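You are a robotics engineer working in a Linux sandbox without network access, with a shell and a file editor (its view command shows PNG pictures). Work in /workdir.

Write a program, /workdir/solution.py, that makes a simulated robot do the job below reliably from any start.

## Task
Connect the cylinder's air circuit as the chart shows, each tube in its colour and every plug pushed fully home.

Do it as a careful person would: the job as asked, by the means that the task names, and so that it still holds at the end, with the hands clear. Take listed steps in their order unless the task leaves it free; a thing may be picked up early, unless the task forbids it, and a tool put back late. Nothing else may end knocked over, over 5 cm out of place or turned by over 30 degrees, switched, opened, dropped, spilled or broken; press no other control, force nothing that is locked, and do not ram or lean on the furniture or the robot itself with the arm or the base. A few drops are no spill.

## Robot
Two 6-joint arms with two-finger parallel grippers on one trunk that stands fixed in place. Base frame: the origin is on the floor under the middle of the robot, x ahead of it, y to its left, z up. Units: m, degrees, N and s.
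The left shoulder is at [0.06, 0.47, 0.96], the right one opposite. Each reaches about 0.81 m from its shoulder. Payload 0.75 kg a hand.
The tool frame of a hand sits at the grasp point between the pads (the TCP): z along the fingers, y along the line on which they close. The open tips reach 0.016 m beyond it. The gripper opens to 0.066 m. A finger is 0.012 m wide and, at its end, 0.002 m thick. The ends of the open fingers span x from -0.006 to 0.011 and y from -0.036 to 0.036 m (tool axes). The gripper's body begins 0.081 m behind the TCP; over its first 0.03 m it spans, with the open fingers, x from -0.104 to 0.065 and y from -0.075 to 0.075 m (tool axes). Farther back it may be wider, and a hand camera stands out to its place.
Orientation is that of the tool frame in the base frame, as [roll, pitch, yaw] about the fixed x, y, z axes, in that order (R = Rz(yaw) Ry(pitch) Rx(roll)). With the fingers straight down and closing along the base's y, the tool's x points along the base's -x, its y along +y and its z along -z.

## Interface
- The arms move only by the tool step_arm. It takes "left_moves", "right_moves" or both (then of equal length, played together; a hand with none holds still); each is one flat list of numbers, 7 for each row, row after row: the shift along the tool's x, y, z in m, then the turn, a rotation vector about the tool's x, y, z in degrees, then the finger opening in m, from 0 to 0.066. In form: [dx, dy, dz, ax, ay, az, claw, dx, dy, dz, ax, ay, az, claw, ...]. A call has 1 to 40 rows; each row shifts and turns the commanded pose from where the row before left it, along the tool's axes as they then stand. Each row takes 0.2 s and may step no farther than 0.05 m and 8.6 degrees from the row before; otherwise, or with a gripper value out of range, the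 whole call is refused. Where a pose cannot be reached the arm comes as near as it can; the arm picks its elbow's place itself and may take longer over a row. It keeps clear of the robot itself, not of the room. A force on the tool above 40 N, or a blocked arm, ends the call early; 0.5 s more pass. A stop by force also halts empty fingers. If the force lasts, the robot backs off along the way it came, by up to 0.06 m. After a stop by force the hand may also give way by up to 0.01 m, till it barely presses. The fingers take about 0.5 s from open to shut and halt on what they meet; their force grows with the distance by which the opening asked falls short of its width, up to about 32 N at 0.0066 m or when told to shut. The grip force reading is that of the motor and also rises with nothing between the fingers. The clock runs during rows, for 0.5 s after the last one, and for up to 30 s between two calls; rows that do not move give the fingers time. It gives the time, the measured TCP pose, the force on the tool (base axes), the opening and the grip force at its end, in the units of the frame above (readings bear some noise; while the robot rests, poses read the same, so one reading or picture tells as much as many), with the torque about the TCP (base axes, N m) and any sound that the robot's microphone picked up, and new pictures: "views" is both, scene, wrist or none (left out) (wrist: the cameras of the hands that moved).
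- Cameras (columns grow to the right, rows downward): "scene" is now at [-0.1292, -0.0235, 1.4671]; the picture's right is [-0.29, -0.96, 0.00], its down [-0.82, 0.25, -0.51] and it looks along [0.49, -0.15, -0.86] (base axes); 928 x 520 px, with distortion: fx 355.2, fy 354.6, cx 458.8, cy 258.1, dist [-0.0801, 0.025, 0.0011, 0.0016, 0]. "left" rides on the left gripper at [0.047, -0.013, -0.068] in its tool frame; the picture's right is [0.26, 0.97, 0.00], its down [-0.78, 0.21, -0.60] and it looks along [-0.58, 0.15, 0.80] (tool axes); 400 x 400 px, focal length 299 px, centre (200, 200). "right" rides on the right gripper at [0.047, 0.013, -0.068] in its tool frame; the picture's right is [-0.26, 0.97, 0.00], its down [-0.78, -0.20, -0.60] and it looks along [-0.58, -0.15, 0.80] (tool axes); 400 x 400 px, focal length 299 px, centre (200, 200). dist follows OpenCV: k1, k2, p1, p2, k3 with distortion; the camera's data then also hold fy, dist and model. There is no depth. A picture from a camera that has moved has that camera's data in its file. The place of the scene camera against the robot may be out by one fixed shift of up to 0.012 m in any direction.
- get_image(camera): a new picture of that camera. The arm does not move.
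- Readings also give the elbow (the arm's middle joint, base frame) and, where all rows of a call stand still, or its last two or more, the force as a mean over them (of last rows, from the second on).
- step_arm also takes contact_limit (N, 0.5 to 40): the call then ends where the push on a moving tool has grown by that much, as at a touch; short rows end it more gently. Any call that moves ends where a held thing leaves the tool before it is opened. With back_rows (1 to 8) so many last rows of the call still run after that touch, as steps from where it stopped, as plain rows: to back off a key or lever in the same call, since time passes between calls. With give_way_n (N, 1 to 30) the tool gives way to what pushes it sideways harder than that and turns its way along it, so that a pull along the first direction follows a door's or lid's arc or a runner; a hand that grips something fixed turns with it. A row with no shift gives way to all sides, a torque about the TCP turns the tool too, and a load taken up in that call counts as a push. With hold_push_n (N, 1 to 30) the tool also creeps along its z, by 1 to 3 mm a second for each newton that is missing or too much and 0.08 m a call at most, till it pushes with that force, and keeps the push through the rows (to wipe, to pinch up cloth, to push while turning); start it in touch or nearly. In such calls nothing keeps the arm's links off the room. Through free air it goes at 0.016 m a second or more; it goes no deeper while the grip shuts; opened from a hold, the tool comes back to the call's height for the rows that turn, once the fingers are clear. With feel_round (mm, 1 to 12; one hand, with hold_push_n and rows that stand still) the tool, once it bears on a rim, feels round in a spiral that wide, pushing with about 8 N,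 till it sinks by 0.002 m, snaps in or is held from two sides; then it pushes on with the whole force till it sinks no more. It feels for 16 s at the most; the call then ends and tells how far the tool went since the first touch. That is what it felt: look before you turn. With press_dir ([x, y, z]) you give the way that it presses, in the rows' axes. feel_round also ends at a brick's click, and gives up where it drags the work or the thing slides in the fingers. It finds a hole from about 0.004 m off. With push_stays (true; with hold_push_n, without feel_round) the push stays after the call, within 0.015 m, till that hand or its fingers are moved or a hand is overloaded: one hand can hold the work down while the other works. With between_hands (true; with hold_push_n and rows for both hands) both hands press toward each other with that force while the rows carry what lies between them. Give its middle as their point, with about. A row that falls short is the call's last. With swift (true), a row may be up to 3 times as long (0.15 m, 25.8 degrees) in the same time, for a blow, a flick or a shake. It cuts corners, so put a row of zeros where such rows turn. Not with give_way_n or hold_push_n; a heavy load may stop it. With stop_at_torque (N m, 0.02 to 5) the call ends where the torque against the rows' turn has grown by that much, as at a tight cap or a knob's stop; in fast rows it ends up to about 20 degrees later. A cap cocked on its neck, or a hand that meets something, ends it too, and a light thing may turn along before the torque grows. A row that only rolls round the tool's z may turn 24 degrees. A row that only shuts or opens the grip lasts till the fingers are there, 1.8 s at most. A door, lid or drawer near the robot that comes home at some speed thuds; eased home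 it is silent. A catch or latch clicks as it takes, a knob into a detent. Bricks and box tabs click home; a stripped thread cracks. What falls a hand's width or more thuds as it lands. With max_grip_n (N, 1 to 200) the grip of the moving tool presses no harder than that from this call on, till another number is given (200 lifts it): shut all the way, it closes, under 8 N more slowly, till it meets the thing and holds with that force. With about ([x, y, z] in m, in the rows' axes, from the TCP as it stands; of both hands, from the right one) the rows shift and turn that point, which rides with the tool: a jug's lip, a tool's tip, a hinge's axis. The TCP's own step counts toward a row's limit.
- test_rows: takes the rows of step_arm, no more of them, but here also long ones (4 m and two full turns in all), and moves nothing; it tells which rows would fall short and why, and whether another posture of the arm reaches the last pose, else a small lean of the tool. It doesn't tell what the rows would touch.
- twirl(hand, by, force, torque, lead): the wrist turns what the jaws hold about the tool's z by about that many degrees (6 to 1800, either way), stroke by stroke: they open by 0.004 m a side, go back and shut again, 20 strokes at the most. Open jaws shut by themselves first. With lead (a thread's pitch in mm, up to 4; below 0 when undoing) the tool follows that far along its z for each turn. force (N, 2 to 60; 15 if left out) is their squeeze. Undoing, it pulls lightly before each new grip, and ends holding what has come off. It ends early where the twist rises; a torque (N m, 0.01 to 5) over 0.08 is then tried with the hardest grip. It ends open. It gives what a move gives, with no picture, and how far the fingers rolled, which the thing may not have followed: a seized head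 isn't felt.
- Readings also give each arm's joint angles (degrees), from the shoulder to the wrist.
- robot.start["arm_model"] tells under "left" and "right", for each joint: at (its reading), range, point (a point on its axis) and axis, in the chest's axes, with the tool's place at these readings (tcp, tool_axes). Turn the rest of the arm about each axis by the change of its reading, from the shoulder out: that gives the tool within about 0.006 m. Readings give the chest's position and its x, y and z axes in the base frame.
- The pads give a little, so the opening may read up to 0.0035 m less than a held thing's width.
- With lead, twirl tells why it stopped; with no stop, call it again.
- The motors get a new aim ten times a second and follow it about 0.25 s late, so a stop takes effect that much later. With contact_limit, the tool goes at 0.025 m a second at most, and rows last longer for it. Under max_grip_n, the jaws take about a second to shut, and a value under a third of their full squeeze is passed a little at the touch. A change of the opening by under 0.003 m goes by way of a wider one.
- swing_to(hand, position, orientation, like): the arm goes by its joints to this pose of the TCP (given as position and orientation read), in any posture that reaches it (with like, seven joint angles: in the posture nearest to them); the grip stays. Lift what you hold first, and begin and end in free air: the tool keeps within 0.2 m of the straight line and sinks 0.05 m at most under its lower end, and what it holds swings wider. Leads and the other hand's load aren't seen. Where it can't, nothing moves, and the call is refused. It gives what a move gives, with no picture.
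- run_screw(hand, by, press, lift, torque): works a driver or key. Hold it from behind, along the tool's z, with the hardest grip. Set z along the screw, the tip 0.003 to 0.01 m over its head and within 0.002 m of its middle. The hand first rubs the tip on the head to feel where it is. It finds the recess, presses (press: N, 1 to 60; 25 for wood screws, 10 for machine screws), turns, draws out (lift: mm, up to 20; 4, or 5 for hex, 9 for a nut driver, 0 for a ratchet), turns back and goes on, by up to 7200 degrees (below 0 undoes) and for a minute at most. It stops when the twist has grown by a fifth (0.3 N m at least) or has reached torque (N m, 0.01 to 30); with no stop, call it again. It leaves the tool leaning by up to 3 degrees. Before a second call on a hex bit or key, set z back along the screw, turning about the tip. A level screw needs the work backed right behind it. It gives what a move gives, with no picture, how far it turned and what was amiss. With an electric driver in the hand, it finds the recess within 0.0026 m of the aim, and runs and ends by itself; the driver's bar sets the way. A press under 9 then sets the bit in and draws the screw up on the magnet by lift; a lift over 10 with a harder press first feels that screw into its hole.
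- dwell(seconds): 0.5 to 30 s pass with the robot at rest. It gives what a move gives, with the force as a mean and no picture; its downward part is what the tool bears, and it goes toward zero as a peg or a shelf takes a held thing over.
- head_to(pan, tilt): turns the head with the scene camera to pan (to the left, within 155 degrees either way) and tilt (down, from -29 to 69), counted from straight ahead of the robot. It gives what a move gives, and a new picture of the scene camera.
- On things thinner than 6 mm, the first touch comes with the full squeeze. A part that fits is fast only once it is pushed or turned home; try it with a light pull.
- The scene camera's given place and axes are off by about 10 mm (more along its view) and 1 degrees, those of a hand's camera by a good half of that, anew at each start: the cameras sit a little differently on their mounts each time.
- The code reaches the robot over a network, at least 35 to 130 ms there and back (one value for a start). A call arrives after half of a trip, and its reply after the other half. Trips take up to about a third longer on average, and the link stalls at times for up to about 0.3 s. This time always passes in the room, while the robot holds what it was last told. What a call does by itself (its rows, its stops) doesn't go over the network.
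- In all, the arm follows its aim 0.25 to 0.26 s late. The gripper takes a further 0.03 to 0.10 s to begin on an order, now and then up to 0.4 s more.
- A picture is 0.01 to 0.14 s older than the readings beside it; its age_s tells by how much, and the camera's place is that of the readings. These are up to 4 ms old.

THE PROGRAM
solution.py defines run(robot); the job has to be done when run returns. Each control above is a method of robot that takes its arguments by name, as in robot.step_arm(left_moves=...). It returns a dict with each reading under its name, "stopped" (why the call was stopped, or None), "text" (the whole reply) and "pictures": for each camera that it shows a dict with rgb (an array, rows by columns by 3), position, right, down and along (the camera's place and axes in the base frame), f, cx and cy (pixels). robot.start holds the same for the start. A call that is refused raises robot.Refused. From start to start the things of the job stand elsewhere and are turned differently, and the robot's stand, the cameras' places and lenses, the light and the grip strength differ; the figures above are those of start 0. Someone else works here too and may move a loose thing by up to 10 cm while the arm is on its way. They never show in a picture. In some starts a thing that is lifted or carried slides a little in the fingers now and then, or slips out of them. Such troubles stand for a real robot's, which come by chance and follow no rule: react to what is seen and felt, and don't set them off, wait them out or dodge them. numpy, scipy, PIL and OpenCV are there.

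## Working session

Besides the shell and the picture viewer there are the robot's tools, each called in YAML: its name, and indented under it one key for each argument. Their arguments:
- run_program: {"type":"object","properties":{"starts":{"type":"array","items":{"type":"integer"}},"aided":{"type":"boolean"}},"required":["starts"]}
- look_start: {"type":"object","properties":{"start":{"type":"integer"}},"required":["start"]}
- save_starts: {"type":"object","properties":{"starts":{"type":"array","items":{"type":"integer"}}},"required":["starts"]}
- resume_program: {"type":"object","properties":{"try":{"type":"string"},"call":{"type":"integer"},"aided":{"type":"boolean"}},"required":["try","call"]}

Start 0 reads:
t: 0.0
left_position: [0.3118, 0.7294, 0.9719]
left_orientation: [-178.6, -1.4, -180.0]
left_force: [0.0, 0.6, -0.3]
left_moment: [0.01, -0.01, 0.0]
left_finger_gap: 0.0659
left_grip_force: 0.1
left_joint angles: [-45.8, 4.0, 0.0, 102.2, -0.1, 75.9, -45.9]
left_elbow: [0.116, 0.5282, 1.255]
right_position: [0.322, -0.1479, 1.0294]
right_orientation: [-179.4, -0.4, -180.0]
right_force: [-0.2, 0.1, -0.1]
right_moment: [0.01, 0.01, 0.0]
right_finger_gap: 0.0659
right_grip_force: 0.1
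right_joint angles: [50.9, 11.5, 0.0, 81.0, 0.0, 88.3, 50.8]
right_elbow: [0.1351, -0.378, 1.2421]
chest position: [-0.0, 0.0001, 0.9599]
chest axes: [[1.0, 0.0, 0.0], [0.0, 1.0, 0.0], [0.0, 0.0, 1.0]]
head pan, tilt: [-16.8, 59.3]
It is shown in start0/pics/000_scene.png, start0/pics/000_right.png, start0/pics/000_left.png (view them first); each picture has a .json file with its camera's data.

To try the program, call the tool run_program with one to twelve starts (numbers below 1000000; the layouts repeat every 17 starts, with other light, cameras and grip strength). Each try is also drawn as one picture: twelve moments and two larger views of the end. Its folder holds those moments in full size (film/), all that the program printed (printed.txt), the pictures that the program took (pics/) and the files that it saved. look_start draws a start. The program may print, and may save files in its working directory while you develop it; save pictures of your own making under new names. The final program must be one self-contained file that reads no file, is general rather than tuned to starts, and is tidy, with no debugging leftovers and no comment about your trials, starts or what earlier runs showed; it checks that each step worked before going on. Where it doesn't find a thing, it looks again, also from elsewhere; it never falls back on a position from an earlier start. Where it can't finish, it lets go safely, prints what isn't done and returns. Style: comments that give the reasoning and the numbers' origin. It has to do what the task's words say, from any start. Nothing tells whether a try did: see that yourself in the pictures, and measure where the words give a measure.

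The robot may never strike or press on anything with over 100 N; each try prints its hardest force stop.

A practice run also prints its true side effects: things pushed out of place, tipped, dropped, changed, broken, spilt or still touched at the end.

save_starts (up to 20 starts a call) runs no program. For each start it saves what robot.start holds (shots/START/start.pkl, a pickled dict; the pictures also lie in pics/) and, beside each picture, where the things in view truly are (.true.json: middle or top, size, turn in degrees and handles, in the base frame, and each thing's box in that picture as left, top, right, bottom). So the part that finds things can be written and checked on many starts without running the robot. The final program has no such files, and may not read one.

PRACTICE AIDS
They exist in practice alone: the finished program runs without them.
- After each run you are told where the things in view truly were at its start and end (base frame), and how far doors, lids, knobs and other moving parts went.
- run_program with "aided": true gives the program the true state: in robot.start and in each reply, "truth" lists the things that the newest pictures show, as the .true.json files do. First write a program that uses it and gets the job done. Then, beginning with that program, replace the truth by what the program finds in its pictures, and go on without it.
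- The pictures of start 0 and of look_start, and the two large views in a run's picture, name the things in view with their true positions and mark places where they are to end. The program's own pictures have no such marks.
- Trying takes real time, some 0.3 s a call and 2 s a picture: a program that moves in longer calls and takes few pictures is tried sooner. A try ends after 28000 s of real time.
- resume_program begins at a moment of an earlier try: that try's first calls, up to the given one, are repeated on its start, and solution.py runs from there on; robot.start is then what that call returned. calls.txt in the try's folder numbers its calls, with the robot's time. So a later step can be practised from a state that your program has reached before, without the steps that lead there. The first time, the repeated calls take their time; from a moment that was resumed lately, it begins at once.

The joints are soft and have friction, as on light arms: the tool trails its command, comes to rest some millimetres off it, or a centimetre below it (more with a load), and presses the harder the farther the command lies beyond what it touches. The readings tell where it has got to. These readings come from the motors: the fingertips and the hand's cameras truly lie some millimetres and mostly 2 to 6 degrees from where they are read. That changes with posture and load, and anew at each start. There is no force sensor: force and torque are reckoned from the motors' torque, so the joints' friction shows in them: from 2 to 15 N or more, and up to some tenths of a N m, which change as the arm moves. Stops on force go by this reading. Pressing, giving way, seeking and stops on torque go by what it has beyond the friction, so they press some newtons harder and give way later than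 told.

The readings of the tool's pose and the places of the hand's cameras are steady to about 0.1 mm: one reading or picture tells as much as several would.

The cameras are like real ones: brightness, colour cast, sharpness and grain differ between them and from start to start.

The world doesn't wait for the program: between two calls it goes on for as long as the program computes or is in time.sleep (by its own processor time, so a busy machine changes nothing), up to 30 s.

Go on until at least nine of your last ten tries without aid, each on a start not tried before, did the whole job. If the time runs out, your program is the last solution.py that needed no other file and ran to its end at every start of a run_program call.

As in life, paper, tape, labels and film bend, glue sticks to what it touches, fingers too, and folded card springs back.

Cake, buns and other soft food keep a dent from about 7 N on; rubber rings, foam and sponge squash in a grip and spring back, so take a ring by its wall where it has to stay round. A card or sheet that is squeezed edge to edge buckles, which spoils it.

```bash
cd /workdir; ls -laR . | head -60; cat start0/pics/*.json; nproc; free -g; python3 -V
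```

```text
.:
total 16
drwxr-xr-x  4 agent agent 4096 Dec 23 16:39 .
drwxr-xr-x 22 root  root  4096 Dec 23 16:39 ..
drwxr-xr-x  2 agent agent 4096 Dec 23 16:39 pics
drwxr-xr-x  3 agent agent 4096 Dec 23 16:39 start0

./pics:
total 8
drwxr-xr-x 2 agent agent 4096 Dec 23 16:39 .
drwxr-xr-x 4 agent agent 4096 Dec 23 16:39 ..

./start0:
total 12
drwxr-xr-x 3 agent agent 4096 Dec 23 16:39 .
drwxr-xr-x 4 agent agent 4096 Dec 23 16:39 ..
drwxr-xr-x 2 agent agent 4096 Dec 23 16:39 pics

./start0/pics:
total 1140
drwxr-xr-x 2 agent agent   4096 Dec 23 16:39 .
drwxr-xr-x 3 agent agent   4096 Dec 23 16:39 ..
-rw-r--r-- 1 agent agent    199 Jan  1  1970 000_left.json
-rw-r--r-- 1 agent agent 226200 Jan  1  1970 000_left.png
-rw-r--r-- 1 agent agent    200 Jan  1  1970 000_right.json
-rw-r--r-- 1 agent agent 226632 Jan  1  1970 000_right.png
-rw-r--r-- 1 agent agent    277 Jan  1  1970 000_scene.json
-rw-r--r-- 1 agent agent 684563 Jan  1  1970 000_scene.png
{"position": [0.2662, 0.7189, 1.0411], "right": [-0.2553, 0.9667, -0.0184], "down": [0.7905, 0.2197, 0.5717], "along": [0.5567, 0.1314, -0.8203], "f": 299.0, "cx": 200.0, "cy": 200.0, "age_s": 0.047}{"position": [0.2753, -0.1349, 1.0986], "right": [0.2561, 0.9666, -0.0135], "down": [0.7799, -0.1984, 0.5936], "along": [0.571, -0.1625, -0.8047], "f": 299.0, "cx": 200.0, "cy": 200.0, "age_s": 0.037}{"position": [-0.1292, -0.0235, 1.4671], "right": [-0.2894, -0.9572, 0.0], "down": [-0.823, 0.2488, -0.5107], "along": [0.4889, -0.1478, -0.8597], "f": 355.2, "cx": 458.8, "cy": 258.1, "fy": 354.6, "dist": [-0.0801, 0.025, 0.0011, 0.0016, 0], "model": "radial", "age_s": 0.031}2
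               total        used        free      shared  buff/cache   available
Mem:               3           0           3           0           0           3
Swap:              0           0           0
Python 3.13.15
```

View /workdir/start0/pics/000_scene.png

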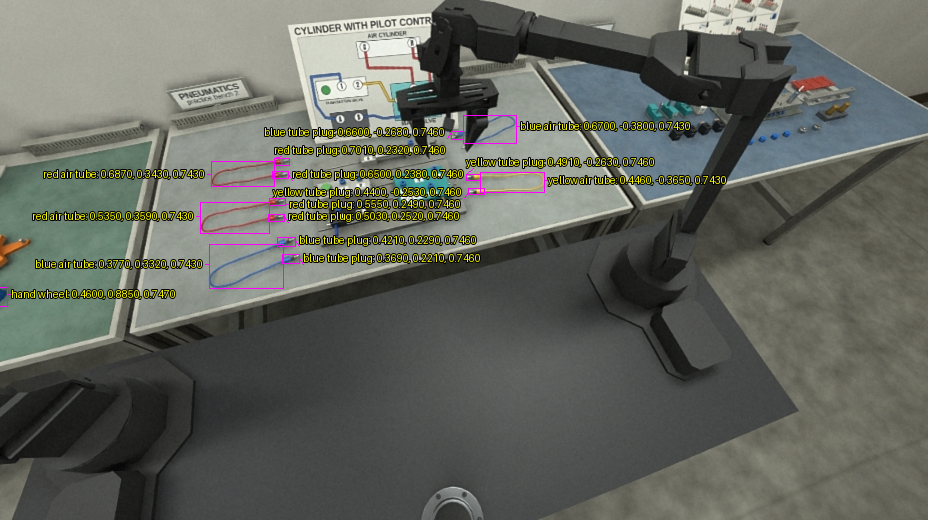

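View /workdir/start0/pics/000_right.png

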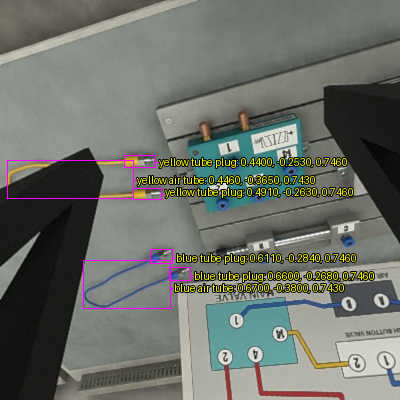

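View /workdir/start0/pics/000_left.png

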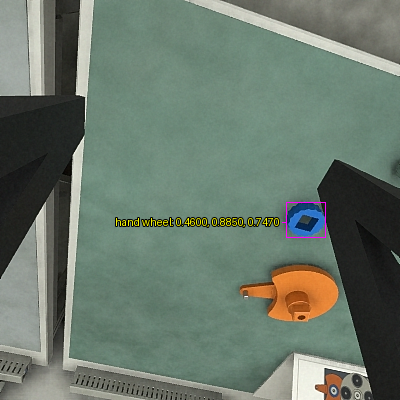

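save_starts:
  starts: [0,1,2,3,4,5,6,7,8,9,10,11,12,13,14,15,16]

```text
shots/0: start.pkl, pics/000_scene.true.json, pics/000_right.true.json, pics/000_left.true.json
shots/1: start.pkl, pics/000_scene.true.json, pics/000_right.true.json, pics/000_left.true.json
shots/2: start.pkl, pics/000_scene.true.json, pics/000_right.true.json, pics/000_left.true.json
shots/3: start.pkl, pics/000_scene.true.json, pics/000_right.true.json, pics/000_left.true.json
shots/4: start.pkl, pics/000_scene.true.json, pics/000_right.true.json, pics/000_left.true.json
shots/5: start.pkl, pics/000_scene.true.json, pics/000_right.true.json, pics/000_left.true.json
shots/6: start.pkl, pics/000_scene.true.json, pics/000_right.true.json, pics/000_left.true.json
shots/7: start.pkl, pics/000_scene.true.json, pics/000_right.true.json, pics/000_left.true.json
shots/8: start.pkl, pics/000_scene.true.json, pics/000_right.true.json, pics/000_left.true.json
shots/9: start.pkl, pics/000_scene.true.json, pics/000_right.true.json, pics/000_left.true.json
shots/10: start.pkl, pics/000_scene.true.json, pics/000_right.true.json, pics/000_left.true.json
shots/11: start.pkl, pics/000_scene.true.json, pics/000_right.true.json, pics/000_left.true.json
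shots/12: start.pkl, pics/000_scene.true.json, pics/000_right.true.json, pics/000_left.true.json
shots/13: start.pkl, pics/000_scene.true.json, pics/000_right.true.json, pics/000_left.true.json
shots/14: start.pkl, pics/000_scene.true.json, pics/000_right.true.json, pics/000_left.true.json
shots/15: start.pkl, pics/000_scene.true.json, pics/000_right.true.json, pics/000_left.true.json
shots/16: start.pkl, pics/000_scene.true.json, pics/000_right.true.json, pics/000_left.true.json
```

```bash
cd /workdir; ls shots/0 shots/0/pics; cat shots/0/pics/000_scene.true.json; echo; python3 -c "
import pickle
d=pickle.load(open('shots/0/start.pkl','rb'))
for k,v in d.items():
    if k=='pictures':
        for c,p in v.items():
            print(c,{a:(b if a!='rgb' else b.shape) for a,b in p.items()})
    else: print(k,repr(v))
"; pip list 2>/dev/null
```

```text
shots/0:
pics
start.pkl

shots/0/pics:
000_left.json
000_left.png
000_left.true.json
000_right.json
000_right.png
000_right.true.json
000_scene.json
000_scene.png
000_scene.true.json
{"time_s": 0.0, "things": [{"name": "blue air tube", "centre": [0.377, 0.332, 0.743], "corners": [[0.346, 0.398, 0.742], [0.367, 0.238, 0.746], [0.418, 0.246, 0.746], [0.382, 0.406, 0.742]], "top_z": 0.746, "box": [209, 244, 283, 288]}, {"name": "blue tube plug", "centre": [0.369, 0.221, 0.746], "size": [0.015, 0.013, 0.039], "yaw": 9.0, "tilt": 90, "foot_top_z": [0.737, 0.756], "box": [282, 254, 299, 263]}, {"name": "blue tube plug", "centre": [0.421, 0.229, 0.746], "size": [0.015, 0.013, 0.039], "yaw": 9.0, "tilt": 90, "foot_top_z": [0.737, 0.756], "box": [277, 237, 295, 246]}, {"name": "blue air tube", "centre": [0.67, -0.38, 0.743], "corners": [[0.617, -0.301, 0.746], [0.676, -0.457, 0.742], [0.715, -0.441, 0.742], [0.666, -0.285, 0.746]],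 "top_z": 0.746, "box": [463, 115, 516, 143]}, {"name": "blue tube plug", "centre": [0.611, -0.284, 0.746], "size": [0.015, 0.013, 0.039], "yaw": 18.0, "tilt": 90, "foot_top_z": [0.737, 0.756]}, {"name": "blue tube plug", "centre": [0.66, -0.268, 0.746], "size": [0.015, 0.013, 0.039], "yaw": 18.0, "tilt": 90, "foot_top_z": [0.737, 0.756], "box": [451, 131, 463, 139]}, {"name": "yellow air tube", "centre": [0.446, -0.365, 0.743], "corners": [[0.415, -0.43, 0.742], [0.455, -0.44, 0.742], [0.488, -0.28, 0.746], [0.437, -0.271, 0.746]], "top_z": 0.746, "box": [480, 172, 544, 192]}, {"name": "yellow tube plug", "centre": [0.44, -0.253, 0.746], "size": [0.015, 0.013, 0.039], "yaw": -10.0, "tilt": 90, "foot_top_z": [0.737, 0.756], "box": [468, 188, 484, 194]}, {"name": "yellow tube plug", "centre": [0.491, -0.263, 0.746], "size": [0.015, 0.013, 0.039], "yaw": -10.0, "tilt": 90, "foot_top_z": [0.737, 0.756], "box": [466, 174, 480, 180]}, {"name": "red air tube", "centre": [0.687, 0.343, 0.743], "corners": [[0.652, 0.255, 0.746], [0.703, 0.249, 0.746], [0.713, 0.414, 0.742], [0.676, 0.422, 0.742]], "top_z": 0.746, "box": [211, 161, 274, 186]}, {"name": "red tube plug", "centre": [0.65, 0.238, 0.746], "size": [0.015, 0.013, 0.039], "yaw": -6.0, "tilt": 90, "foot_top_z": [0.737, 0.756], "box": [272, 171, 288, 178]}, {"name": "red tube plug", "centre": [0.701, 0.232, 0.746], "size": [0.015, 0.013, 0.039], "yaw": -6.0, "tilt": 90, "foot_top_z": [0.737, 0.756], "box": [274, 158, 289, 165]}, {"name": "red air tube", "centre": [0.535, 0.359, 0.743], "corners": [[0.504, 0.269, 0.746], [0.556, 0.266, 0.746], [0.557, 0.431, 0.742], [0.521, 0.437, 0.742]], "top_z": 0.746, "box": [200, 202, 269, 233]}, {"name": "red tube plug", "centre": [0.503, 0.252, 0.746], "size": [0.015, 0.013, 0.039],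 "yaw": -4.0, "tilt": 90, "foot_top_z": [0.737, 0.756], "box": [268, 214, 284, 221]}, {"name": "red tube plug", "centre": [0.555, 0.249, 0.746], "size": [0.015, 0.013, 0.039], "yaw": -4.0, "tilt": 90, "foot_top_z": [0.737, 0.756], "box": [269, 198, 285, 205]}, {"name": "hand wheel", "centre": [0.46, 0.885, 0.747], "size": [0.042, 0.042, 0.014], "yaw": -90.0, "tilt": 0, "foot_top_z": [0.74, 0.754], "box": [-11, 287, 7, 306]}]}
stopped None
text 't: 0.0\nleft_position: [0.3118, 0.7294, 0.9719]\nleft_orientation: [-178.6, -1.4, -180.0]\nleft_force: [0.0, 0.6, -0.3]\nleft_moment: [0.01, -0.01, 0.0]\nleft_finger_gap: 0.0659\nleft_grip_force: 0.1\nleft_joint angles: [-45.8, 4.0, 0.0, 102.2, -0.1, 75.9, -45.9]\nleft_elbow: [0.116, 0.5282, 1.255]\nright_position: [0.322, -0.1479, 1.0294]\nright_orientation: [-179.4, -0.4, -180.0]\nright_force: [-0.2, 0.1, -0.1]\nright_moment: [0.01, 0.01, 0.0]\nright_finger_gap: 0.0659\nright_grip_force: 0.1\nright_joint angles: [50.9, 11.5, 0.0, 81.0, 0.0, 88.3, 50.8]\nright_elbow: [0.1351, -0.378, 1.2421]\nchest position: [-0.0, 0.0001, 0.9599]\nchest axes: [[1.0, 0.0, 0.0], [0.0, 1.0, 0.0], [0.0, 0.0, 1.0]]\nhead pan, tilt: [-16.8, 59.3]'
t 0.0
left_position [0.3118, 0.7294, 0.9719]
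left_orientation [-178.6, -1.4, -180.0]
left_force [0.0, 0.6, -0.3]
left_moment [0.01, -0.01, 0.0]
left_finger_gap 0.0659
left_grip_force 0.1
left_joint angles [-45.8, 4.0, 0.0, 102.2, -0.1, 75.9, -45.9]
left_elbow [0.116, 0.5282, 1.255]
right_position [0.322, -0.1479, 1.0294]
right_orientation [-179.4, -0.4, -180.0]
right_force [-0.2, 0.1, -0.1]
right_moment [0.01, 0.01, 0.0]
right_finger_gap 0.0659
right_grip_force 0.1
right_joint angles [50.9, 11.5, 0.0, 81.0, 0.0, 88.3, 50.8]
right_elbow [0.1351, -0.378, 1.2421]
chest position [-0.0, 0.0001, 0.9599]
chest axes [[1.0, 0.0, 0.0], [0.0, 1.0, 0.0], [0.0, 0.0, 1.0]]
head pan, tilt [-16.8, 59.3]
scene {'position': array([-0.1292, -0.0235,  1.4671]), 'right': array([-0.2894, -0.9572,  0.    ]), 'down': array([-0.823 ,  0.2488, -0.5107]), 'along': array([ 0.4889, -0.1478, -0.8597]), 'f': 355.2, 'cx': 458.8, 'cy': 258.1, 'fy': 354.6, 'dist': array([-0.0801,  0.025 ,  0.0011,  0.0016,  0.    ]), 'model': 'radial', 'age_s': 0.031, 'rgb': (520, 928, 3)}
right {'position': array([ 0.2753, -0.1349,  1.0986]), 'right': array([ 0.2561,  0.9666, -0.0135]), 'down': array([ 0.7799, -0.1984,  0.5936]), 'along': array([ 0.571 , -0.1625, -0.8047]), 'f': 299.0, 'cx': 200.0, 'cy': 200.0, 'age_s': 0.037, 'rgb': (400, 400, 3)}
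left {'position': array([0.2662, 0.7189, 1.0411]), 'right': array([-0.2553,  0.9667, -0.0184]), 'down': array([0.7905, 0.2197, 0.5717]), 'along': array([ 0.5567,  0.1314, -0.8203]), 'f': 299.0, 'cx': 200.0, 'cy': 200.0, 'age_s': 0.047, 'rgb': (400, 400, 3)}
arm_model {'left': {'at': [-45.84, 4.02, 0.0, 102.16, -0.09, 75.86, -45.86], 'range': [[-175.0, 175.0], [-104.0, 70.0], [0.0, 0.0], [2.0, 178.0], [-175.0, 175.0], [-105.0, 126.0], [-175.0, 175.0]], 'point': [[0.06, 0.47, -0.0481], [0.06, 0.47, 0.0], [0.06, 0.47, 0.0], [0.1161, 0.5277, 0.2951], [0.2499, 0.6655, 0.2393], [0.3168, 0.7344, 0.2114], [0.314, 0.7318, 0.1068]], 'axis': [[0.0, 0.0, -1.0], [-0.7174, 0.6967, 0.0], [0.0, 0.0, 0.0], [-0.7174, 0.6967, 0.0], [-0.6691, -0.6889, 0.2788], [-0.7171, 0.697, 0.0015], [0.026, 0.0246, 0.9994]], 'slides': [False, False, False, False, False, False, False], 'tcp': [0.3117, 0.7295, 0.0118], 'tool_axes': [[-0.9997, 0.0003, 0.0252], [-0.0003, 0.9997, -0.0246], [-0.0252, -0.0246, -0.9994]]}, 'right': {'at': [50.9, 11.5, 0.0, 80.96, -0.03, 88.32, 50.82], 'range': [[-175.0, 175.0], [-104.0, 70.0], [0.0, 0.0], [2.0, 178.0], [-175.0, 175.0], [-105.0, 126.0], [-175.0, 175.0]], 'point': [[0.06, -0.47, -0.048], [0.06, -0.47, 0.0], [0.06, -0.47, 0.0], [0.1345, -0.3783, 0.2821], [0.2606, -0.2232, 0.2735], [0.3236, -0.1457, 0.2692], [0.3227, -0.1468, 0.1645]], 'axis': [[0.0, 0.0, 1.0], [-0.776, 0.6307, 0.0], [0.0, 0.0, 0.0], [-0.776, 0.6307, 0.0], [0.6301, 0.7753, -0.043], [-0.7761, 0.6307, -0.0006], [-0.0081, -0.0109, -0.9999]], 'slides': [False, False, False, False, False, False, False], 'tcp': [0.322, -0.1479, 0.0695], 'tool_axes': [[-1.0, -0.0006, 0.0073], [-0.0007, 0.9999, -0.0109], [-0.0073, -0.0109, -0.9999]]}}
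```

```bash
cd /workdir; python3 -c "
import cv2, scipy, numpy, PIL; print(cv2.__version__, scipy.__version__, numpy.__version__, PIL.__version__)
import numpy as np
ims=[]
for s in range(17):
    im=cv2.imread(f'shots/{s}/pics/000_scene.png')
    ims.append(im)
    print(s,im.shape)
for j in range(3):
    sub=ims[j*6:j*6+6]
    while len(sub)<6: sub.append(np.zeros_like(ims[0]))
    rows=[np.hstack(sub[i*2:i*2+2]) for i in range(3)]
    cv2.imwrite(f'/tmp/m{j}.png',np.vstack(rows))
"; python3 -c "import matplotlib" ; python3 -c "import torch"; python3 -c "import sklearn"; which gcc g++ cc; python3 -c "import numba"
```

```text
4.12.0 1.16.1 2.3.5 12.3.0
0 (520, 928, 3)
1 (520, 928, 3)
2 (520, 928, 3)
3 (520, 928, 3)
4 (520, 928, 3)
5 (520, 928, 3)
6 (520, 928, 3)
7 (520, 928, 3)
8 (520, 928, 3)
9 (520, 928, 3)
10 (520, 928, 3)
11 (520, 928, 3)
12 (520, 928, 3)
13 (520, 928, 3)
14 (520, 928, 3)
15 (520, 928, 3)
16 (520, 928, 3)Traceback (most recent call last):
  File "<string>", line 1, in <module>
    import matplotlib
ModuleNotFoundError: No module named 'matplotlib'
Traceback (most recent call last):
  File "<string>", line 1, in <module>
    import torch
ModuleNotFoundError: No module named 'torch'
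Traceback (most recent call last):
  File "<string>", line 1, in <module>
    import sklearn
ModuleNotFoundError: No module named 'sklearn'
which: no gcc in (/usr/local/sbin:/usr/local/bin:/usr/sbin:/usr/bin:/sbin:/bin)
which: no g++ in (/usr/local/sbin:/usr/local/bin:/usr/sbin:/usr/bin:/sbin:/bin)
which: no cc in (/usr/local/sbin:/usr/local/bin:/usr/sbin:/usr/bin:/sbin:/bin)
Traceback (most recent call last):
  File "<string>", line 1, in <module>
    import numba
ModuleNotFoundError: No module named 'numba'
```

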